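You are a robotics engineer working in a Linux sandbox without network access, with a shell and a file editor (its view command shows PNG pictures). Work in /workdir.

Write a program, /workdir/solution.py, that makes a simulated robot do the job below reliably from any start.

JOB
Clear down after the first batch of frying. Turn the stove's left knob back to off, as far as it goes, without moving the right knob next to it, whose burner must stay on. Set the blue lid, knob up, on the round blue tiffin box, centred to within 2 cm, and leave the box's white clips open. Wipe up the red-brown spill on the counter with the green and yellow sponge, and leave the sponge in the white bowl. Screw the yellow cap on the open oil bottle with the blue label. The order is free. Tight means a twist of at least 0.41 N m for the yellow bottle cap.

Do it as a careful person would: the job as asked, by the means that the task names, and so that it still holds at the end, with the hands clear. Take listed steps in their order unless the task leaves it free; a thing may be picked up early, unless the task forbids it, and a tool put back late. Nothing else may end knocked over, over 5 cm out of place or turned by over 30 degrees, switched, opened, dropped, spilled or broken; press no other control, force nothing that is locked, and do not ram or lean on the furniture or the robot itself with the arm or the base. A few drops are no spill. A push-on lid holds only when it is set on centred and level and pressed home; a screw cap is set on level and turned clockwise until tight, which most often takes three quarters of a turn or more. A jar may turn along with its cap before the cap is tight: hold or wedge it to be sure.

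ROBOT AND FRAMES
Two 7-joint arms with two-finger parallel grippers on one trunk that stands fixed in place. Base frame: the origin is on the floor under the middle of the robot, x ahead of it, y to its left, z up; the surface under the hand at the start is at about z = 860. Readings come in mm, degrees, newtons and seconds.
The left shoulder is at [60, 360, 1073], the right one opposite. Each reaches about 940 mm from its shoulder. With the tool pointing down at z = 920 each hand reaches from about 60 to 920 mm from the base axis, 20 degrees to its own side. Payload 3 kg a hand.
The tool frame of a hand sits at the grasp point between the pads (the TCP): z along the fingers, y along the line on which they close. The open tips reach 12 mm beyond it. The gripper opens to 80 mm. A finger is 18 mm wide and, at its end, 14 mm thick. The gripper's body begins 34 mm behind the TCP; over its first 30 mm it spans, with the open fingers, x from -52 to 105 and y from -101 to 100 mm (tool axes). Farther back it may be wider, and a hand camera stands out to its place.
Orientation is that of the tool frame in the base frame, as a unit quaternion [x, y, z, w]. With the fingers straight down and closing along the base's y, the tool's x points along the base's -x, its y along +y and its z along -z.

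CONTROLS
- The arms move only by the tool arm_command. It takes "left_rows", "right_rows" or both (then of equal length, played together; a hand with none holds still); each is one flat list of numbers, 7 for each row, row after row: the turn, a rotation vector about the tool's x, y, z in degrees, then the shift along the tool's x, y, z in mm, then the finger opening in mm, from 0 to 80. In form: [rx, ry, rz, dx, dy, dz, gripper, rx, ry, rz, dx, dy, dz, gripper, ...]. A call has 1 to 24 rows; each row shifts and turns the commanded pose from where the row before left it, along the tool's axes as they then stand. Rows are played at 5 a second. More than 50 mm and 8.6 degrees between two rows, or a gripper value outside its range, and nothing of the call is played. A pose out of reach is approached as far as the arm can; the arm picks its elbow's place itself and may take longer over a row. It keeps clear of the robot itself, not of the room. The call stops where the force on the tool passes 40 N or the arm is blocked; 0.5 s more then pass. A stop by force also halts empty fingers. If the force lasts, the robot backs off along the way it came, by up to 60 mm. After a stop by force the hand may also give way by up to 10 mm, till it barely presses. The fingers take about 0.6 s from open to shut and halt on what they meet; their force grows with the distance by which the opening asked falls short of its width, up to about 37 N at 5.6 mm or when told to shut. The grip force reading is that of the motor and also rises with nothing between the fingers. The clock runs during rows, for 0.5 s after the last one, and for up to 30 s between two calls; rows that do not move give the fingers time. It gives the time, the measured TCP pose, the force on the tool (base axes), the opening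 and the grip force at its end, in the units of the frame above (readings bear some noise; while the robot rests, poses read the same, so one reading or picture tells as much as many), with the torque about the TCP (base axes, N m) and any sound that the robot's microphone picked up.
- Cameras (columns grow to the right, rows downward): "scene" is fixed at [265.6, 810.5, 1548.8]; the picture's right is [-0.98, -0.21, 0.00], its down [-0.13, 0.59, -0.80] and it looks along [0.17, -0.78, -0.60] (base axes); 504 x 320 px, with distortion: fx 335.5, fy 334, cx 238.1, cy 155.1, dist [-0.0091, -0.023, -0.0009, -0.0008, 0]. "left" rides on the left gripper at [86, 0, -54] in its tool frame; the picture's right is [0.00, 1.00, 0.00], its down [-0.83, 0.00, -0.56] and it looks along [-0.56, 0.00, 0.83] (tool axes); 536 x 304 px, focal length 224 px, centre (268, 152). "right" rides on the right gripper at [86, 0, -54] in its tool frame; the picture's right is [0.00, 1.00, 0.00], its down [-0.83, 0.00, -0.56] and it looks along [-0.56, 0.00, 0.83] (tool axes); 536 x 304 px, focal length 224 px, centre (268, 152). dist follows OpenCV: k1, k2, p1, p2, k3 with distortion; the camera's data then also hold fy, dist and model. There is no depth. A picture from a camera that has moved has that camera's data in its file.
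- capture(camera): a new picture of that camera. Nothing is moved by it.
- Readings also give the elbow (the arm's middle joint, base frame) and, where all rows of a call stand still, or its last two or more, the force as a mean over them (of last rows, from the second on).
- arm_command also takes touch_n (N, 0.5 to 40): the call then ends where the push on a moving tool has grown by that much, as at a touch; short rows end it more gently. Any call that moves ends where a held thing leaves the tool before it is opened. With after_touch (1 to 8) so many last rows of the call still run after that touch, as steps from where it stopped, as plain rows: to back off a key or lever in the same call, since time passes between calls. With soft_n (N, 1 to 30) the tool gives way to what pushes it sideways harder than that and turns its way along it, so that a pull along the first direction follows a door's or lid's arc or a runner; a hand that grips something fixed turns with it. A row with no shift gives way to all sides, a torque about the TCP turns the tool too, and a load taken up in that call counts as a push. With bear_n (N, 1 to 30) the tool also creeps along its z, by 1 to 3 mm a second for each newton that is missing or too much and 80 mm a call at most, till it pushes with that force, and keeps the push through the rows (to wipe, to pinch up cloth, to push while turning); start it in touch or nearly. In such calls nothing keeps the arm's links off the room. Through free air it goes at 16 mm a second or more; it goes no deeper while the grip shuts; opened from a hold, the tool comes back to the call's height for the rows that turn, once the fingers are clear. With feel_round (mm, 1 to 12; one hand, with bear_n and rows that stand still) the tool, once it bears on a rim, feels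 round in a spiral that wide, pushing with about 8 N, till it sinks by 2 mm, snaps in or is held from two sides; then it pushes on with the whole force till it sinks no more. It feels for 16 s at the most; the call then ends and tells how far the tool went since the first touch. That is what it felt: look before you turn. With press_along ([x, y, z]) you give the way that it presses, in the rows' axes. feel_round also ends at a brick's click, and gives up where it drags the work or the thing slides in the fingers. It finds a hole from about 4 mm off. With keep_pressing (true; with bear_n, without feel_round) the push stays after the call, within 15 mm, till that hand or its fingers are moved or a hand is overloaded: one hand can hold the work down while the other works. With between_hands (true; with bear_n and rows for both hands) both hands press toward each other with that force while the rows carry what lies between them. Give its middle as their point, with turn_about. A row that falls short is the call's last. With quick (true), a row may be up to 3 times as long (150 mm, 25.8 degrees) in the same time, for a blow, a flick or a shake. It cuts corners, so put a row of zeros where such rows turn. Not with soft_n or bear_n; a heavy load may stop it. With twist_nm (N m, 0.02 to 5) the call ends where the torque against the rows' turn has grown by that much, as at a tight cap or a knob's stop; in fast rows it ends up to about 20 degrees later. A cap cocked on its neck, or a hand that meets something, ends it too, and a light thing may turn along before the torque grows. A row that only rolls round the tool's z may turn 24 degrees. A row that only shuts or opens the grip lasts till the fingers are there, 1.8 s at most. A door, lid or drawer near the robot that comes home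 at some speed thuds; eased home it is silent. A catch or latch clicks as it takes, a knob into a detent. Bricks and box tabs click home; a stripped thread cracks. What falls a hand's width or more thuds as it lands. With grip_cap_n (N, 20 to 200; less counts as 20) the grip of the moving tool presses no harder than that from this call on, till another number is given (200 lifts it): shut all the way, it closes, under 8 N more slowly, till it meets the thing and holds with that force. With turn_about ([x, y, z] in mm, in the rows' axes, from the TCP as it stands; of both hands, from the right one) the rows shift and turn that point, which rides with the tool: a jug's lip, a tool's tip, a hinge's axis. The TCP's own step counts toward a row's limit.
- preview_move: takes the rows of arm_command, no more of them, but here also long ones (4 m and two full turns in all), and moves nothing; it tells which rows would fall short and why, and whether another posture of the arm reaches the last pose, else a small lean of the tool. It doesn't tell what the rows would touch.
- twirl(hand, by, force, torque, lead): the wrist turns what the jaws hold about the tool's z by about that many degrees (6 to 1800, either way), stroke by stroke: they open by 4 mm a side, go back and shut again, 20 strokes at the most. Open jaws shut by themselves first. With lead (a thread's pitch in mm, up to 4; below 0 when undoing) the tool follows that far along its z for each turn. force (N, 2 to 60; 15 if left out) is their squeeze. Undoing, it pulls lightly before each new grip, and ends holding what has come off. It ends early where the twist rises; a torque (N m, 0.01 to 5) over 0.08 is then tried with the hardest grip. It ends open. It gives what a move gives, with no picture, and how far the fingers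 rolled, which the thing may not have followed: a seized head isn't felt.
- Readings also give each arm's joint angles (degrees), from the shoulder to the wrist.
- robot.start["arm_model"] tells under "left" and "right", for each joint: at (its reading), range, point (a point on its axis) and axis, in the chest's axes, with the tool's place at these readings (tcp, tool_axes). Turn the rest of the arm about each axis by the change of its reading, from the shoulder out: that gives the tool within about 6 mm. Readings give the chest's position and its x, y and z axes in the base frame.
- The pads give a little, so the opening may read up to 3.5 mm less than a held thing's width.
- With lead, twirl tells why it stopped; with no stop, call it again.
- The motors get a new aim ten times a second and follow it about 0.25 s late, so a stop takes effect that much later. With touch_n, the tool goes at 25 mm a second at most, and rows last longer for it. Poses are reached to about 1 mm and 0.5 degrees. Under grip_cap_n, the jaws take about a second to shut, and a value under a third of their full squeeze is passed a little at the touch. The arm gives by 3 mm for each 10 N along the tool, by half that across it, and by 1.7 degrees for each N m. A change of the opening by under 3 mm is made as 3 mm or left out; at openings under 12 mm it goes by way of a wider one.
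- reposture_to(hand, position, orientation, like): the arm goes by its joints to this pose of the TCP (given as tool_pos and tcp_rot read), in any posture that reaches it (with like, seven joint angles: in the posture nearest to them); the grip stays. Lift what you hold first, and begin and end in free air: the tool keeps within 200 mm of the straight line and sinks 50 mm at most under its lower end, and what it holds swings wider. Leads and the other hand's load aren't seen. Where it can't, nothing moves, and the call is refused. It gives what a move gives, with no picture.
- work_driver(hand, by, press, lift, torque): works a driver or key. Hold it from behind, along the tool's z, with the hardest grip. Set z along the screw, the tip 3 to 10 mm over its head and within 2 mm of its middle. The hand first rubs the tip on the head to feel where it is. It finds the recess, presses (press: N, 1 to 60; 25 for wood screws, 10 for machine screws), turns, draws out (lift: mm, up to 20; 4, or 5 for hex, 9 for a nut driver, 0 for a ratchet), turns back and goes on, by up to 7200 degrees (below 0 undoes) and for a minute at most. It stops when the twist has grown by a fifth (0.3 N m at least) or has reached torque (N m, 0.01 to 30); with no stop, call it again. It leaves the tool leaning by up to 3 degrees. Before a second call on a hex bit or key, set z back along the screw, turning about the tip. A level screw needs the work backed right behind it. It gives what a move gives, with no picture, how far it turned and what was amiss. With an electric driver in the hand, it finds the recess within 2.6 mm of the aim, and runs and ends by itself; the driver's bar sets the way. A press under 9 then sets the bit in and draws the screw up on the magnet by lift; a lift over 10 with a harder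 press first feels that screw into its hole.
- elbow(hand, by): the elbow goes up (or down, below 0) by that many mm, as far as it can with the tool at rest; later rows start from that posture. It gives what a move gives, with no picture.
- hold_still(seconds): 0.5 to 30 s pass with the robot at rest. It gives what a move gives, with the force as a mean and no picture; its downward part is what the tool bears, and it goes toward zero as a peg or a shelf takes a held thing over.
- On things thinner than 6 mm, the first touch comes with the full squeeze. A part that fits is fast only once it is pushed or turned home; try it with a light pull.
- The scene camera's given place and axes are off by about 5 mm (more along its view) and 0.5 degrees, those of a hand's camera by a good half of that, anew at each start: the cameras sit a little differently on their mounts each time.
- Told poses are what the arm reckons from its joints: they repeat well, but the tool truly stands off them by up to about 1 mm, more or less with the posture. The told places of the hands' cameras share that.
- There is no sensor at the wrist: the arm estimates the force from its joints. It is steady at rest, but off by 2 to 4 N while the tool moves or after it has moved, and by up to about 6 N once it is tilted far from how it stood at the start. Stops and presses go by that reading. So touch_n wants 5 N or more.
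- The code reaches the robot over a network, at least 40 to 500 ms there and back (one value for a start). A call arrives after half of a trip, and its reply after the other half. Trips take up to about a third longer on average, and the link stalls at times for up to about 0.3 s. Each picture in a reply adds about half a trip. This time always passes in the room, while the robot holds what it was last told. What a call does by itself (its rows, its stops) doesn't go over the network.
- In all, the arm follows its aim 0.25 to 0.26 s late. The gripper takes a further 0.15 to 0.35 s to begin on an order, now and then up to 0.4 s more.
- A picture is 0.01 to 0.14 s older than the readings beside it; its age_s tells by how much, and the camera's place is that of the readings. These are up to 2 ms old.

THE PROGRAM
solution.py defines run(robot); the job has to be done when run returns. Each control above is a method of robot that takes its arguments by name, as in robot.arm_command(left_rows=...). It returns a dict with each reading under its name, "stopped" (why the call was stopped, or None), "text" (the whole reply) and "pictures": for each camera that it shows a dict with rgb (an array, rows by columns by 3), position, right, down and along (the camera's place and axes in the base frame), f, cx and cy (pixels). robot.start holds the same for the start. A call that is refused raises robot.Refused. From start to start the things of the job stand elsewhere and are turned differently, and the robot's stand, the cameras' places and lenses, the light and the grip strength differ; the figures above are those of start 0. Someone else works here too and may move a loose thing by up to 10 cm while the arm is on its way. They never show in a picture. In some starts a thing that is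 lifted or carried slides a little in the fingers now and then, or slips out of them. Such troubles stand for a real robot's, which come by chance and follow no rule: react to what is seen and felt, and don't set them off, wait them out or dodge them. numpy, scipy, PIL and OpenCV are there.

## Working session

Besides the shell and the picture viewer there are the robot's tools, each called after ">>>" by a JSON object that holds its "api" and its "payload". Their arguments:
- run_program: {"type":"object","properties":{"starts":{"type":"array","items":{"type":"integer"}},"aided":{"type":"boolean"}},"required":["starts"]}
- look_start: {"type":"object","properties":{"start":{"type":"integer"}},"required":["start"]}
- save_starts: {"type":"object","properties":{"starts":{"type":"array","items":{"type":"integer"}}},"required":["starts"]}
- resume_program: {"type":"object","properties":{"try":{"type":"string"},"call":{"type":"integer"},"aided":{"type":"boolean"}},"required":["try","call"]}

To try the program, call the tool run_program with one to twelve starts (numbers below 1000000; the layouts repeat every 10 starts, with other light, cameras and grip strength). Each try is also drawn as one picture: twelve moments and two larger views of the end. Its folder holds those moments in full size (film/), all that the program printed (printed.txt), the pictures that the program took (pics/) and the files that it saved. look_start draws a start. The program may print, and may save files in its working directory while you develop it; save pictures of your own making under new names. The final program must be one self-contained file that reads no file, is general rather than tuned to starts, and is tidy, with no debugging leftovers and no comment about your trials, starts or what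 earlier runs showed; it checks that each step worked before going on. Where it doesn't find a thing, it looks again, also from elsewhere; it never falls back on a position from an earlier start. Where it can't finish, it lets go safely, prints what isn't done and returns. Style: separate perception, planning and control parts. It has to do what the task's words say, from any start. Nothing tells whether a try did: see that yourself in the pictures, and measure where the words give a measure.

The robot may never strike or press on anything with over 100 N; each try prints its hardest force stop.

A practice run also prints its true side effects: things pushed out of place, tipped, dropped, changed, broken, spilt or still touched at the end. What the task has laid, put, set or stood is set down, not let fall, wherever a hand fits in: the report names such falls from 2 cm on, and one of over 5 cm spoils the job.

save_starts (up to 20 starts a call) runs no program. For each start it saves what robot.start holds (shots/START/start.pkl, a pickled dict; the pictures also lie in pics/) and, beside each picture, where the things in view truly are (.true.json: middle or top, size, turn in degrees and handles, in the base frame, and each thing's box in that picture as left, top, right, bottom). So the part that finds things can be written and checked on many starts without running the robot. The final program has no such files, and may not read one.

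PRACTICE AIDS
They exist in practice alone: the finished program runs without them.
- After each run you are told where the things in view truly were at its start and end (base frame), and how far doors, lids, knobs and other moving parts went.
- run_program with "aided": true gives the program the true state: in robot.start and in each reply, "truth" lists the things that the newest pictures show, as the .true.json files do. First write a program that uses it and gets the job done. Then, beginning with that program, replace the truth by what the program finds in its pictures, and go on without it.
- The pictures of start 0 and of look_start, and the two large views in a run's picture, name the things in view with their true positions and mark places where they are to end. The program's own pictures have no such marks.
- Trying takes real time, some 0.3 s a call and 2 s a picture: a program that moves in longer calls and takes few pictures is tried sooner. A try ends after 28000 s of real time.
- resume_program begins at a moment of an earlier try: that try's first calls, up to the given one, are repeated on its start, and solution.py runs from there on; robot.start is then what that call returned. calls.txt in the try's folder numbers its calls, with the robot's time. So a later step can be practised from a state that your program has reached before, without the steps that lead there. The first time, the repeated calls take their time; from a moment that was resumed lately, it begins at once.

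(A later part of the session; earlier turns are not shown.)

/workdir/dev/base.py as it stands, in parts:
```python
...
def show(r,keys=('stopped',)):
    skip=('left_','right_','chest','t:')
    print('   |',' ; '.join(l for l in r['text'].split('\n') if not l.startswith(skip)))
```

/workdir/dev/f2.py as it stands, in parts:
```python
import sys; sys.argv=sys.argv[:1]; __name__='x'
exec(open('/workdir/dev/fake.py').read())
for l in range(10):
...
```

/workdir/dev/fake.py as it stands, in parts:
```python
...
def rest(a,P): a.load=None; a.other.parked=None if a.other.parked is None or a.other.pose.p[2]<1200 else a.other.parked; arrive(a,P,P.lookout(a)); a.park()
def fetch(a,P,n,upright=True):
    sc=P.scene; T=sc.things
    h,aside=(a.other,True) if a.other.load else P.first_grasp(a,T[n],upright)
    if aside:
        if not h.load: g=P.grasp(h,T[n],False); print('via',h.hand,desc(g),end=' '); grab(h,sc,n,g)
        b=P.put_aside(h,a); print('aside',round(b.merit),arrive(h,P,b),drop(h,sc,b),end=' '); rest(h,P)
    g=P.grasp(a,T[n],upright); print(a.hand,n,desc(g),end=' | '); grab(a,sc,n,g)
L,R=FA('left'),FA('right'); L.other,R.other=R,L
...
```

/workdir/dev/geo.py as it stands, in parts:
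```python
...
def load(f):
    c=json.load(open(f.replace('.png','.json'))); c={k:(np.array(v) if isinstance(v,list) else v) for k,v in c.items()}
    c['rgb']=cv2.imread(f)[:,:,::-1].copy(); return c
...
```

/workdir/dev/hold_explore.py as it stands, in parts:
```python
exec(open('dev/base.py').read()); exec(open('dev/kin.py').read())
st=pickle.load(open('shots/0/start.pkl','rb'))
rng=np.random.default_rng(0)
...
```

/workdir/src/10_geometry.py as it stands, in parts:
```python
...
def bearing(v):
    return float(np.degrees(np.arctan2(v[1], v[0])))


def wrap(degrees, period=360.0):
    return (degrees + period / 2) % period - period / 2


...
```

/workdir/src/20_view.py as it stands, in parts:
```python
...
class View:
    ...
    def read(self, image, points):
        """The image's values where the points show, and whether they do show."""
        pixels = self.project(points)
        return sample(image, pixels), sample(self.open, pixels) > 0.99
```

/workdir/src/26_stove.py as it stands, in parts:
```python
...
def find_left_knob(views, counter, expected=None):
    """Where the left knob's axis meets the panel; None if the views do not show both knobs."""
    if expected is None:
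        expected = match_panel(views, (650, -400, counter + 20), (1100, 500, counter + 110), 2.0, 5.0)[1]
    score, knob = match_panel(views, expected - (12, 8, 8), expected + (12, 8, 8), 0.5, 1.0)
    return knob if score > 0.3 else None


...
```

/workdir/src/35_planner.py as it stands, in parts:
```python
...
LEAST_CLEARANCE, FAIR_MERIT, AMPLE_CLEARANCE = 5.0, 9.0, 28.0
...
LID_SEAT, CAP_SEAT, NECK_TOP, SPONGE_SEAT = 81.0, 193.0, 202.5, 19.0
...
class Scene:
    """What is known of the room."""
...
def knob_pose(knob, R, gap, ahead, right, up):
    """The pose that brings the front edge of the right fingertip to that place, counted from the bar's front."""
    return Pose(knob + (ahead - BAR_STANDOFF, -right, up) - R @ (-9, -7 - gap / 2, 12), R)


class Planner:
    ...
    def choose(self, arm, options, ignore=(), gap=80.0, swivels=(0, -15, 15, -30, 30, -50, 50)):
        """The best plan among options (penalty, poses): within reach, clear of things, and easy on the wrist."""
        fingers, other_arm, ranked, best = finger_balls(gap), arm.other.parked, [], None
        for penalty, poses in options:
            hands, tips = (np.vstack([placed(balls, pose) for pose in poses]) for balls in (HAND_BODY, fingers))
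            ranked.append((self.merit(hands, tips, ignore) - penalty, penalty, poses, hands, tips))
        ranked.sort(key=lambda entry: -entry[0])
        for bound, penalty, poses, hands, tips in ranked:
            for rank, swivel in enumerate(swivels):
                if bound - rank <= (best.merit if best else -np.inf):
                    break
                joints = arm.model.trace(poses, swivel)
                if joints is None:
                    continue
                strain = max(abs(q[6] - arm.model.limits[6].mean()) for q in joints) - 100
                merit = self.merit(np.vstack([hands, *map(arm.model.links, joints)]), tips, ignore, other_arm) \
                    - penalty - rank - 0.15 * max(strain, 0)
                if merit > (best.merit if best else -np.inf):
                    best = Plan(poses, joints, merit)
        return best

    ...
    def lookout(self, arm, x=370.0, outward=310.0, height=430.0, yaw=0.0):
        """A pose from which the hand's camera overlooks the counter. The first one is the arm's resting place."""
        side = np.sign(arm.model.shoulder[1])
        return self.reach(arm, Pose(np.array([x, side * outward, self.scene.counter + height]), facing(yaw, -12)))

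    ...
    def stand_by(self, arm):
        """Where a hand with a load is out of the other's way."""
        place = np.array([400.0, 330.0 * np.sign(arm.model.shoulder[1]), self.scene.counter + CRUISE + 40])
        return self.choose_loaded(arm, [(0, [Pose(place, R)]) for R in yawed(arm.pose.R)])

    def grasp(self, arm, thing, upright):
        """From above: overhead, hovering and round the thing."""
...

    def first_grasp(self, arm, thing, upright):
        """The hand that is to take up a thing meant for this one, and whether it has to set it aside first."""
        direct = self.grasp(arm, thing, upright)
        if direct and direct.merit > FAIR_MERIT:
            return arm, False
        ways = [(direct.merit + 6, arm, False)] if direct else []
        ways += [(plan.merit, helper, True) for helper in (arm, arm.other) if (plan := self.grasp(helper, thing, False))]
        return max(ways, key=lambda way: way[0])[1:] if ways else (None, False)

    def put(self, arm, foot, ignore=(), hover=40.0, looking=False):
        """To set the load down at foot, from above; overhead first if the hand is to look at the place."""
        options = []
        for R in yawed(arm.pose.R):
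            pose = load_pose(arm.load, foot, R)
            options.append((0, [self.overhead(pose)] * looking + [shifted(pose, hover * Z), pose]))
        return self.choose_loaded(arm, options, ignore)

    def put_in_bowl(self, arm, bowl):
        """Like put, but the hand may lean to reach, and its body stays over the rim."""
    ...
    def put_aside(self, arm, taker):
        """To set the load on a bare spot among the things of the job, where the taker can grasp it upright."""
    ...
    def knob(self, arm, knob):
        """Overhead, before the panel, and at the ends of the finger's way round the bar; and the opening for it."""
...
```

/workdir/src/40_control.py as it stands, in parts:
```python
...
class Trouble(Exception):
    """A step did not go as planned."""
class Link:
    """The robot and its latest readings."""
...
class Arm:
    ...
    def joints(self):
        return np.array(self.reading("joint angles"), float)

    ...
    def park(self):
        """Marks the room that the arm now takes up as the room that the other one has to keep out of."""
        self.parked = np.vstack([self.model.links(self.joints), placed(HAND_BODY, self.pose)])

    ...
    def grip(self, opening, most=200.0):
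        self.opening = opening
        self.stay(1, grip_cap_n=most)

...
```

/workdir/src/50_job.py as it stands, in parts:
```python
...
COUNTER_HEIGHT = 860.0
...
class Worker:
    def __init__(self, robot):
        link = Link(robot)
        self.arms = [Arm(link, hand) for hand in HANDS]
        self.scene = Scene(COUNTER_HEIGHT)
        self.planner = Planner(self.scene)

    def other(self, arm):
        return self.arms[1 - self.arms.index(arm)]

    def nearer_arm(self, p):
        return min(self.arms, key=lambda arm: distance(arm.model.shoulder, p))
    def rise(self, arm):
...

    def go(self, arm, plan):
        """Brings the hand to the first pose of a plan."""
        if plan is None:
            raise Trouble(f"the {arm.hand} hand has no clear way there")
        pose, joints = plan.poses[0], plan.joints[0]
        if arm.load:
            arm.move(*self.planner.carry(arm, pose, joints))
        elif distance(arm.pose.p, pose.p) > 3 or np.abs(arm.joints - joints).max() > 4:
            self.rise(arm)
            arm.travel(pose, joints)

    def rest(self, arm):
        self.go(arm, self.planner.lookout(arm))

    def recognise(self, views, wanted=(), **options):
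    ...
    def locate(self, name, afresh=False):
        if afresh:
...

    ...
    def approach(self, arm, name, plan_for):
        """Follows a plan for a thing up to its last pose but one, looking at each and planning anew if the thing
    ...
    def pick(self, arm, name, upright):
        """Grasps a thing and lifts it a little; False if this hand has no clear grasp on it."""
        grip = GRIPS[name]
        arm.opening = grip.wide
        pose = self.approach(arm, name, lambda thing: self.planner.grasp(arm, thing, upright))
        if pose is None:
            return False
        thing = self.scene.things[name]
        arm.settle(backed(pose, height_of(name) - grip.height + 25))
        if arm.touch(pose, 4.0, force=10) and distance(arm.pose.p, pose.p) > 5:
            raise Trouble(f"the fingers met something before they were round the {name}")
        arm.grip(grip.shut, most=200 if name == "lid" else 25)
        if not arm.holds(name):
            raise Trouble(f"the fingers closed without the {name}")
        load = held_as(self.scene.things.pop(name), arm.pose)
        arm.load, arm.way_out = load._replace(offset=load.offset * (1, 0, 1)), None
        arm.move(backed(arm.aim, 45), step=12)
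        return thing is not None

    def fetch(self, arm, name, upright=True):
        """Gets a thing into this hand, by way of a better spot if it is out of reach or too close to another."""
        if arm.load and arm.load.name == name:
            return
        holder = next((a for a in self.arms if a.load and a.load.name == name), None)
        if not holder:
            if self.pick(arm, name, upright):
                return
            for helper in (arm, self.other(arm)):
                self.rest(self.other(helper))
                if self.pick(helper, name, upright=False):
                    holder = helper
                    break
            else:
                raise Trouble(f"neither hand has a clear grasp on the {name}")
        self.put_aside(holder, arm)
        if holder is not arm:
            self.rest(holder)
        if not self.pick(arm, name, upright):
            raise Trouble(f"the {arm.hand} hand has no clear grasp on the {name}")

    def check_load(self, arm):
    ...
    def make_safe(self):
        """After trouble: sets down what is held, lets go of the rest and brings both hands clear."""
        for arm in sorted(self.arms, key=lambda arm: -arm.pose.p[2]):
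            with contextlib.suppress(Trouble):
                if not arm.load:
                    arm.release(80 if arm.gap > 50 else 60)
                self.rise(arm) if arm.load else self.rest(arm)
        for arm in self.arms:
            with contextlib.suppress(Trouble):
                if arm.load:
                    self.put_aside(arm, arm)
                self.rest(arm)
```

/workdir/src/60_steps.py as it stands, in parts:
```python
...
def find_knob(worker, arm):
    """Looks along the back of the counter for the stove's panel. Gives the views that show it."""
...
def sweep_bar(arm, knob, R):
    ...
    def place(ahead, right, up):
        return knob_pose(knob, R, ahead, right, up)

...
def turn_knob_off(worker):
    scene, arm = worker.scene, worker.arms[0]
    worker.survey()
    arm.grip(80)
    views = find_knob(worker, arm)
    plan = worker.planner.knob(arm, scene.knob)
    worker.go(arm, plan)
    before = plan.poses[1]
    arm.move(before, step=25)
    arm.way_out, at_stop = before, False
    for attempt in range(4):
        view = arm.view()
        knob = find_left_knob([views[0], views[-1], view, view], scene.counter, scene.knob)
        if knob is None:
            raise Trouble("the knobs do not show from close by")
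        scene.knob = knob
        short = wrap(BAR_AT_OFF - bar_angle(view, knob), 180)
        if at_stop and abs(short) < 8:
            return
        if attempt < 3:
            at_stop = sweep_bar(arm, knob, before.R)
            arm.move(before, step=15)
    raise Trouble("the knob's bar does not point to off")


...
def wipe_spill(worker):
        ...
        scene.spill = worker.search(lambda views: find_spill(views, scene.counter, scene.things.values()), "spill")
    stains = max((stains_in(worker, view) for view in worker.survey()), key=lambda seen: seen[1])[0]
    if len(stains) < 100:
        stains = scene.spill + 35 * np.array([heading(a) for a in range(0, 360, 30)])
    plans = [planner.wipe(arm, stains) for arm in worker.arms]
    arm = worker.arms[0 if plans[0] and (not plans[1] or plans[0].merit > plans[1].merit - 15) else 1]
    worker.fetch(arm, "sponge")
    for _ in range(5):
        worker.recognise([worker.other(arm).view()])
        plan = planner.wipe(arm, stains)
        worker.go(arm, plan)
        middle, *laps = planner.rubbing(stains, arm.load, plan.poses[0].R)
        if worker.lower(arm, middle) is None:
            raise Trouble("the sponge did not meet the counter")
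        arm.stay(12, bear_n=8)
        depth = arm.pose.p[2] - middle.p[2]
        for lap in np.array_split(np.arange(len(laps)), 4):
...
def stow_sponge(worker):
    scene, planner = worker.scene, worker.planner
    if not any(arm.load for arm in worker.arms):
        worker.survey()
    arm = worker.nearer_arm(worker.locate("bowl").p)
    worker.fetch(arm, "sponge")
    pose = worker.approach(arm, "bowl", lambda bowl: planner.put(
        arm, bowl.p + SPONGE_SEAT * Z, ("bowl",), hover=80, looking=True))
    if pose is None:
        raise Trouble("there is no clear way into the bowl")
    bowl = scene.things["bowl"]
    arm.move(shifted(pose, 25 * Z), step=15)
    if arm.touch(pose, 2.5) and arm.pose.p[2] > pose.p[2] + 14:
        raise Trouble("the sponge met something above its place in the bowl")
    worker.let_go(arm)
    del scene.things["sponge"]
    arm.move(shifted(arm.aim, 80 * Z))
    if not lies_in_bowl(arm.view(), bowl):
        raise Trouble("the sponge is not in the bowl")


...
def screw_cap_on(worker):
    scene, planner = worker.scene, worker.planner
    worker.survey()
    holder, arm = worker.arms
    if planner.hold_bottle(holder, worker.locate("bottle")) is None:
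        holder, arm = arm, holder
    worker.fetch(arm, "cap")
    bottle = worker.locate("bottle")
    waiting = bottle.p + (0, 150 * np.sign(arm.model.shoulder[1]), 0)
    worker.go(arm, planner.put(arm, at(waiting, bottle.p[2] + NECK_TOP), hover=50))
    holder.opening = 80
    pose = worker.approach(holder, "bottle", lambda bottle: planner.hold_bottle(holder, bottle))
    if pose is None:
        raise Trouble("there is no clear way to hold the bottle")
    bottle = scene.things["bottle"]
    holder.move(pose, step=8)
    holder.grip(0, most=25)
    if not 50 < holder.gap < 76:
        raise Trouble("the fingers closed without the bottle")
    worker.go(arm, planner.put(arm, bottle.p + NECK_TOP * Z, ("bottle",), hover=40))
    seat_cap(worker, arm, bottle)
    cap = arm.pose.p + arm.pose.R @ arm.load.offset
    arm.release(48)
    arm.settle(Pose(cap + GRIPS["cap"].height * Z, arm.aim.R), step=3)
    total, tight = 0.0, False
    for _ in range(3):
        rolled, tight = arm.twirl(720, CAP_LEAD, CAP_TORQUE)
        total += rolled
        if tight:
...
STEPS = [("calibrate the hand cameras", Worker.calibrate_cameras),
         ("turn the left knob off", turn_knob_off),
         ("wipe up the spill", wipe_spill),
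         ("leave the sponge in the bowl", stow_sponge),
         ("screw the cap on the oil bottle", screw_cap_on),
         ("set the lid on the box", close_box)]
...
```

```bash
cd /workdir; ls runs/014_start2/pics | head -60; cat dev/topview.py; cat dev/t2.py; cat dev/mk.sh; cat dev/ctl0.py
```

```text
000_left.json
000_left.png
000_right.json
000_right.png
000_scene.json
000_scene.png
002_left.json
002_left.png
005_left.json
005_left.png
007_left.json
007_left.png
011_left.json
011_left.png
016_left.json
016_left.png
020_left.json
020_left.png
023_left.json
023_left.png
026_left.json
026_left.png
028_left.json
028_left.png
031_left.json
031_left.png
034_left.json
034_left.png
038_right.json
038_right.png
045_right.json
045_right.png
047_right.json
047_right.png
051_right.json
051_right.png
054_right.json
054_right.png
057_right.json
057_right.png
import sys; sys.path.insert(0,'dev')
from geo import *
x,y,w,s=map(float,sys.argv[1:5]); ims=[]
for f in sys.argv[5:]:
    im=ortho(load(f),[x+w/2,y+w/2,860],[0,-1,0],[-1,0,0],w,w,s); im=(255*(im/255.)**.7).astype(np.uint8)[:,:,::-1].copy()
    cv2.putText(im,f.split('/')[-1][:-4],(3,12),0,0.45,(0,255,255),1); ims.append(im)
while len(ims)%4: ims.append(ims[0]*0)
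cv2.imwrite('dev/a.png',np.vstack([np.hstack(ims[i:i+4]) for i in range(0,len(ims),4)]))
exec(open('/workdir/dev/data.py').read())
ims=[]
for run,idx in (('003_start0',(0,1)),('014_start2',(0,3,5,10,12,16)),('013_start2',(0,1,4,5))):
    S=[s for s in pickle.load(open(f'runs/{run}/shots.pkl','rb'))]
    for i in idx:
        sh=S[i]
        if 'state' not in sh or sh['cam']=='scene': continue
        if 'left_tool_pos' not in sh['state']: continue
        v=shot_view(sh); t0=time.time(); F=[find([v],n,860.) for n in SHAPES]; o=[]
        for n,f in zip(SHAPES,F):
            T=truth_thing(n,sh['truth'])
            if f: o.append(f"{n} {f.support:.2f} {(f.thing.p-T.p)[:2] if T else f.thing.p}")
            elif T: o.append(f'({n})')
        print(run,i,'%.1fs'%(time.time()-t0),*o); ims.append(draw(v,[f.thing for f in F if f]))
montage(ims,3)
cat src/00_head.py src/10_geometry.py src/30_model.py dev/ctl0.py > solution.py; cat >> solution.py
import pickle
class Rig:
    def __init__(s,robot):
        s.robot=robot; s.last=robot.start; s.shots=[]
        s.left,s.right=Arm(s,'left'),Arm(s,'right')
    def call(s,name,**k):
        s.last=getattr(s.robot,name)(**k); return s.last
    def snap(s,c,tag=''):
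        r=s.robot.capture(camera=c)
        s.shots.append(dict(tag=tag,cam=c,pic=r['pictures'][c],truth=r.get('truth'),state={k:v for k,v in s.last.items() if k not in('pictures','text','truth')}))
        pickle.dump(s.shots,open('shots.pkl','wb')); s.tr=r.get('truth'); 
        return r
    def t(s,name):
        for src in (s.last.get('truth'),getattr(s,'tr',None)):
            for t in src or []:
                if t['name']==name: return t
class Arm:
    def __init__(s,rig,h):
        s.rig,s.h=rig,h; s.M=ArmModel(rig.robot.start,h) if 'arm_model' in rig.robot.start else None; s.aim=s.pose; s.opening=min(80.,rig.last[h+'_finger_gap'])
    def rd(s,n): return s.rig.last[s.h+'_'+n]
    @property
    def pose(s): return Pose(np.array(s.rd('tool_pos')),Rotation.from_quat(s.rd('tcp_rot')).as_matrix())
    def move(s,*way,step=40,ang=8,**k):
        rows=[];aims=[]; p,R=s.aim
        for q,Q in way:
            rv=Rotation.from_matrix(R.T@Q).as_rotvec()
            n=max(1,int(np.ceil(max(distance(q,p)/step,np.degrees(np.linalg.norm(rv))/ang))))
            d=(q-p)/n
            for i in range(n):
                rows.append([*np.degrees(rv/n),*(R.T@d),s.opening]); R=R@Rotation.from_rotvec(rv/n).as_matrix(); p=p+d; aims.append(Pose(p,R))
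        for i in range(0,len(rows),24):
            r=s.rig.call('arm_command',**{s.h+'_rows':[float(v) for r in rows[i:i+24] for v in r]},**k)
            s.aim=aims[min(i+24,len(rows))-1]
            if r['stopped'] or 'out of reach' in r['text']: s.aim=s.pose; break
        if 'bear_n' in k or 'soft_n' in k: s.aim=s.pose
        if distance(s.aim.p,s.pose.p)>5: s.rep('OFF'); s.aim=s.pose
        return r
    def hold(s,n=1,**k): return s.move(*[s.aim]*n,**k)
    def grip(s,g,**k):
        s.opening=g; s.hold(1,**k); return s.rd('finger_gap')
    def travel(s,pose,swivel=0):
        q=s.M.posture(pose,swivel)
        s.rig.call('reposture_to',hand=s.h,position=pose.p.tolist(),orientation=Rotation.from_matrix(pose.R).as_quat().tolist(),like=q.tolist()); s.aim=pose
    def rep(s,tag=''):
        r=s.rig.last; skip=('left_','right_','chest','t:','left joints','right joints')
        print(tag,s.pose.p.round(1).tolist(),'gap',s.rd('finger_gap'),s.rd('finger_force'),'F',s.rd('wrist_force'),'T',s.rd('wrist_torque'),';'.join(l[:170] for l in r['text'].split('\n') if not l.startswith(skip)))
def start_truth(robot,name):
    for t in robot.start['truth']:
        if t['name']==name: return t
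```

```bash
cd /workdir; python - <<'E'
def sub(p,*pairs):
    s=open(p).read()
    for a,b in pairs:
        assert a in s,(p,a); s=s.replace(a,b)
    open(p,'w').write(s)
sub('src/50_job.py',
('''        self.scene = Scene(COUNTER_HEIGHT)
''','''        self.arms[0].other, self.arms[1].other = self.arms[::-1]
        self.scene = Scene(COUNTER_HEIGHT)
'''),
('''    def other(self, arm):
        return self.arms[1 - self.arms.index(arm)]

''',''),
('''        self.go(arm, self.planner.lookout(arm))
''','''        self.go(arm, self.planner.stand_by(arm) if arm.load else self.planner.lookout(arm))
        arm.park()
'''),
('''        """Grasps a thing and lifts it a little; False if this hand has no clear grasp on it."""''','''        """Grasps a thing and lifts it a little."""'''),
('''            return False
        thing = self.scene.things[name]
''','''            raise Trouble(f"the {arm.hand} hand has no clear grasp on the {name}")
'''),
('''        return thing is not None
''',''),
('''        holder = next((a for a in self.arms if a.load and a.load.name == name), None)
        if not holder:
            if self.pick(arm, name, upright):
                return
            for helper in (arm, self.other(arm)):
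                self.rest(self.other(helper))
                if self.pick(helper, name, upright=False):
                    holder = helper
                    break
            else:
                raise Trouble(f"neither hand has a clear grasp on the {name}")
        self.put_aside(holder, arm)
        if holder is not arm:
            self.rest(holder)
        if not self.pick(arm, name, upright):
            raise Trouble(f"the {arm.hand} hand has no clear grasp on the {name}")
''','''        helper = arm.other if arm.other.load else self.planner.helper(arm, self.locate(name), upright)
        if helper:
            if not helper.load:
                self.pick(helper, name, upright=False)
            self.put_aside(helper, arm)
            self.rest(arm.other)
        self.pick(arm, name, upright)
'''),
('''                self.rise(arm) if arm.load else self.rest(arm)
''','''                self.rise(arm)
'''),
)
sub('src/35_planner.py',
('''    def first_grasp(self, arm, thing, upright):
        """The hand that is to take up a thing meant for this one, and whether it has to set it aside first."""
        direct = self.grasp(arm, thing, upright)
        if direct and direct.merit > FAIR_MERIT:
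            return arm, False
        ways = [(direct.merit + 6, arm, False)] if direct else []
        ways += [(plan.merit, helper, True) for helper in (arm, arm.other) if (plan := self.grasp(helper, thing, False))]
        return max(ways, key=lambda way: way[0])[1:] if ways else (None, False)
''','''    def helper(self, arm, thing, upright):
        """The arm that had better set a thing on a freer spot before this one grasps it; None if there is no need."""
        direct = self.grasp(arm, thing, upright)
        if direct and direct.merit > FAIR_MERIT:
            return None
        ways = [(direct.merit + 6, None)] if direct else []
        ways += [(plan.merit, helper) for helper in (arm, arm.other) if (plan := self.grasp(helper, thing, False))]
        return max(ways, key=lambda way: way[0], default=(0, None))[1]
'''))
sub('dev/fake.py',("h,aside=(a.other,True) if a.other.load else P.first_grasp(a,T[n],upright)\n    if aside:","h=a.other if a.other.load else P.helper(a,T[n],upright)\n    if h:"))
sub('src/26_stove.py',("score > 0.3","score > 0.45"))
sub('src/60_steps.py',
("return knob_pose(knob, R, ahead, right, up)","return knob_pose(knob, R, arm.opening, ahead, right, up)"),
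("-27, 10","-14, 10"),
('''    arm.grip(80)
    views = find_knob(worker, arm)
    plan = worker.planner.knob(arm, scene.knob)
    worker.go(arm, plan)
''','''    views = find_knob(worker, arm)
    plan, gap = worker.planner.knob(arm, scene.knob)
    worker.go(arm, plan)
    arm.grip(gap)
'''),
("worker.other(arm)","arm.other"),
('''    pose = worker.approach(arm, "bowl", lambda bowl: planner.put(
        arm, bowl.p + SPONGE_SEAT * Z, ("bowl",), hover=80, looking=True))
''','''    pose = worker.approach(arm, "bowl", lambda bowl: planner.put_in_bowl(arm, bowl))
'''),
('''    bottle = worker.locate("bottle")
    waiting = bottle.p + (0, 150 * np.sign(arm.model.shoulder[1]), 0)
    worker.go(arm, planner.put(arm, at(waiting, bottle.p[2] + NECK_TOP), hover=50))
''','''    worker.rest(arm)
'''),
('''        raise Trouble("the fingers closed without the bottle")
''','''        raise Trouble("the fingers closed without the bottle")
    holder.park()
'''),
)
E
cat > dev/hook.py <<'E'


# ---- development hook ----
import pickle, os, time as _time, traceback
_run, _log, _shots, _truth = run, open('log.txt', 'w'), [], {}
_NAMES = {'lid': 'tiffin lid', 'box': 'blue tiffin box', 'bottle': 'blue oil bottle', 'cap': 'yellow bottle cap', 'sponge': 'sponge', 'bowl': 'cereal bowl'}
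_n = [0]
def _l(*a): print(*a, file=_log, flush=True)
def _r(v, k=1): return np.round(np.array(v, float), k).tolist()
def _see(reply):
    for t in reply.get('truth') or []: _truth[t['name']] = t
_call = Link.call
def _call2(self, control, **a):
    _n[0] += 1
    r = _call(self, control, **a); _see(r)
    h = a.get('hand') or ('left' if 'left_rows' in a else 'right')
    opts = {k: v for k, v in a.items() if k not in ('left_rows', 'right_rows', 'hand', 'position', 'orientation', 'like')}
    extra = ';'.join(l[:150] for l in r['text'].split('\n') if not l.startswith(('left_', 'right_', 'chest', 't:', 'left joints', 'right joints')))
    _l(f"{_n[0]} t{r['t']:.0f} {control[:5]} {h[0]} n{len(a.get(h + '_rows', [])) // 7}", opts or '', _r(r[h + '_tool_pos']), 'gap', r[h + '_finger_gap'], r[h + '_finger_force'], 'F', _r(r[h + '_wrist_force'], 0), 'q', [int(v) for v in r[h + '_joint angles']], extra)
    return r
Link.call = _call2
def _picture(self, camera):
    _n[0] += 1
    r = self.robot.capture(camera=camera); _see(r)
    _shots.append(dict(n=_n[0], cam=camera, pic=r['pictures'][camera], truth=r.get('truth'), state={k: v for k, v in self.readings.items() if k not in ('pictures', 'text', 'truth', 'arm_model')}))
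    _l(_n[0], 'shot', len(_shots) - 1, camera)
    return r['pictures'][camera]
Link.picture = _picture
_view = Arm.view
def _view2(self, *a, **k):
    v = _view(self, *a, **k); _shots[-1].update(mount=self.mount.copy(), load=self.load and tuple(self.load), open=v.open > 0.5); return v
Arm.view = _view2
def _err(thing):
    t = _truth.get(_NAMES[thing.name])
    if not t or 'centre' not in t: return ''
    c = np.array(t['centre'], float); c[2] = c[2] - 16 if thing.name == 'sponge' else t['foot_top_z'][0]
    return f'err {_r(thing.p - c)}'
_note = Scene.note
def _note2(self, thing):
    _l('   note', thing.name, _r(thing.p), round(thing.yaw), _err(thing)); _note(self, thing)
Scene.note = _note2
def _wrap(name, show):
    f = globals()[name]
    def g(*a, **k):
        r = f(*a, **k); _l('   ' + name, show(r)); return r
    globals()[name] = g
_wrap('calibrate', lambda r: (_r(r[0], 2), _r(r[1:], 2)))
_wrap('match_panel', lambda r: (round(float(r[0]), 2), r[1]))
_wrap('bar_angle', str)
_wrap('find_spill', str)
_wrap('find_stains', lambda r: (len(r[0]), _r(r[0].mean(0)) if len(r[0]) else '', round(float(r[1]), 2)))
_wrap('lies_in_bowl', str)
_check = Worker.check_load
def _check2(self, arm):
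    old = arm.load.offset; r = _check(self, arm); p = arm.pose
    _l('   check_load', r, _r(old), '->', _r(arm.load.offset), _err(Thing(arm.load.name, p.p + p.R @ arm.load.offset, 0))); return r
Worker.check_load = _check2
_go = Worker.go
def _go2(self, arm, plan):
    if plan: _l('   go', arm.hand, 'merit %.0f' % plan.merit, _r(plan.poses[-1].p), 'yaw %.0f tilt %.0f' % (wrap(bearing(plan.poses[-1].R[:, 1]) - 90), np.degrees(np.arccos(np.clip(-plan.poses[-1].R[2, 2], -1, 1)))), [int(v) for v in plan.joints[0]])
    return _go(self, arm, plan)
Worker.go = _go2
def _step(what, f):
    def g(w):
        _l('=====', what, 'after call', _n[0], 'mounts', [_r(a.mount, 2) for a in w.arms], 'counter', _r(w.scene.counter))
        if _MOUNTS is not None and what.startswith('calib'):
            w.arms[0].mount, w.arms[1].mount = np.array(_MOUNTS); return
        try: f(w)
        except Trouble as t: _l('TROUBLE', t); raise
    return what, g
_MOUNTS, _ONLY, _FIRST = None, None, 0
def run(robot):
    _see(robot.start); _n[0] = _FIRST
    if 'arm_model' not in robot.start: robot.start['arm_model'] = _MODEL
    STEPS[:] = [_step(*s) for i, s in enumerate(STEPS) if _ONLY is None or i in _ONLY]
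    t = _time.process_time()
    try: _run(robot)
    except Exception: traceback.print_exc(file=_log); print(traceback.format_exc()[-700:])
    finally:
        pickle.dump(_shots, open('shots.pkl', 'wb')); _log.flush(); print('calls', _n[0], 'cpu %.0f' % (_time.process_time() - t))
E
cat > dev/build.sh <<'E'
cd /workdir; cat src/*.py dev/hook.py > solution.py
python - "$@" <<'P' >> solution.py
import sys,pickle
print('_MODEL =',repr(pickle.load(open('shots/0/start.pkl','rb'))['arm_model']))
for a in sys.argv[1:]: print(a)
P
python -m pyflakes solution.py 2>/dev/null | head; python -c "import ast;ast.parse(open('/workdir/solution.py').read())"
E
bash dev/build.sh; tail -c 300 solution.py
```

```text
9567], [-0.2815, 0.9583, -0.0483], [0.9449, 0.2681, -0.1881], [-0.2729, 0.9621, 0.0005], [-0.0021, -0.0001, -1.0]], 'slides': [False, False, False, False, False, False, False], 'tcp': [505.1, -213.1, 127.5], 'tool_axes': [[-1.0, -0.0001, 0.0021], [-0.0001, 1.0, -0.0001], [-0.0021, -0.0001, -1.0]]}}
```

>>> {"api": "run_program", "payload": {"starts": [3], "aided": true}}

```text
start 3: the program ran to its end; ended at 401 s after 193 calls; force stops 0; side effects: none; picture: runs/017_start3/film.png
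truly, at the start (base frame, mm): left stove knob middle [934.0, 105.0, 906.0], turned to 90.0 degrees (shut 0.0, open 170.0); tiffin lid middle [386.0, 390.0, 879.0], turned 142.0 degrees; blue tiffin box middle [730.0, 315.0, 903.0], turned 83.0 degrees; sponge middle [362.0, 72.0, 876.0]; mixing bowl top [410.0, -331.0, 868.0], turned 5.0 degrees; blue oil bottle middle [412.0, -147.0, 961.0], turned -31.0 degrees; right stove knob middle [934.0, 15.0, 906.0], turned to 90.0 degrees (shut 0.0, open 170.0); back tiffin clip middle [645.0, 264.0, 906.0], turned to 100.0 degrees (shut 0.0, open 100.0); cereal bowl middle [410.0, -331.0, 894.0], turned 5.0 degrees; mustard cup middle [602.0, -301.0, 885.0], turned -90.0 degrees; cumin cup middle [563.0, -349.0, 885.0], turned -90.0 degrees; kadai pan middle [674.0, -140.0, 908.0], turned -90.0 degrees; coriander cup middle [663.0, -311.0, 885.0], turned -90.0 degrees; side tiffin clip middle [735.0, 414.0, 906.0], turned to 100.0 degrees (shut 0.0, open 100.0); chilli cup middle [624.0, -359.0, 885.0], turned -90.0 degrees; round spice box middle [624.0, -359.0, 890.0], turned -90.0 degrees
truly, at the end (base frame, mm): left stove knob middle [934.0, 105.0, 906.0], turned to 0.0 degrees (shut 0.0, open 170.0); tiffin lid middle [730.0, 316.0, 960.0], turned 142.0 degrees; blue tiffin box middle [730.0, 315.0, 903.0], turned 83.0 degrees; sponge middle [411.0, -330.0, 901.0]; mixing bowl top [410.0, -331.0, 868.0], turned 5.0 degrees; blue oil bottle middle [412.0, -147.0, 961.0], turned -31.0 degrees; right stove knob middle [934.0, 15.0, 906.0], turned to 90.0 degrees (shut 0.0, open 170.0); yellow bottle cap middle [412.0, -147.0, 1057.0], turned -84.0 degrees; cereal bowl middle [410.0, -331.0, 894.0], turned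 5.0 degrees
truly, parts that move: left stove knob turns from 0 (shut) to 170 (open) degrees: 90 at the start, -0 to 90 on the way, 0 at the end; right stove knob turns from 0 (shut) to 170 (open) degrees: 90 at the start, 90 to 90 on the way, 90 at the end; back tiffin clip turns from 0 (shut) to 100 (open) degrees: 100 at the start, 100 to 100 on the way, 100 at the end; side tiffin clip turns from 0 (shut) to 100 (open) degrees: 100 at the start, 100 to 100 on the way, 100 at the end; front tiffin clip turns from 0 (shut) to 100 (open) degrees: 100 at the start, 100 to 100 on the way, 100 at the end; left counter cupboard door turns from 0 (shut) to 108 (open) degrees: 0 at the start, 0 to 0 on the way, 0 at the end
Done: calibrate the hand cameras.
Done: turn the left knob off.
Done: wipe up the spill.
Done: leave the sponge in the bowl.
Done: screw the cap on the oil bottle.
Trying to set the lid on the box: reposture_to was refused: it found no way there; nothing moved.
Done: set the lid on the box.
calls 193 cpu 38
```

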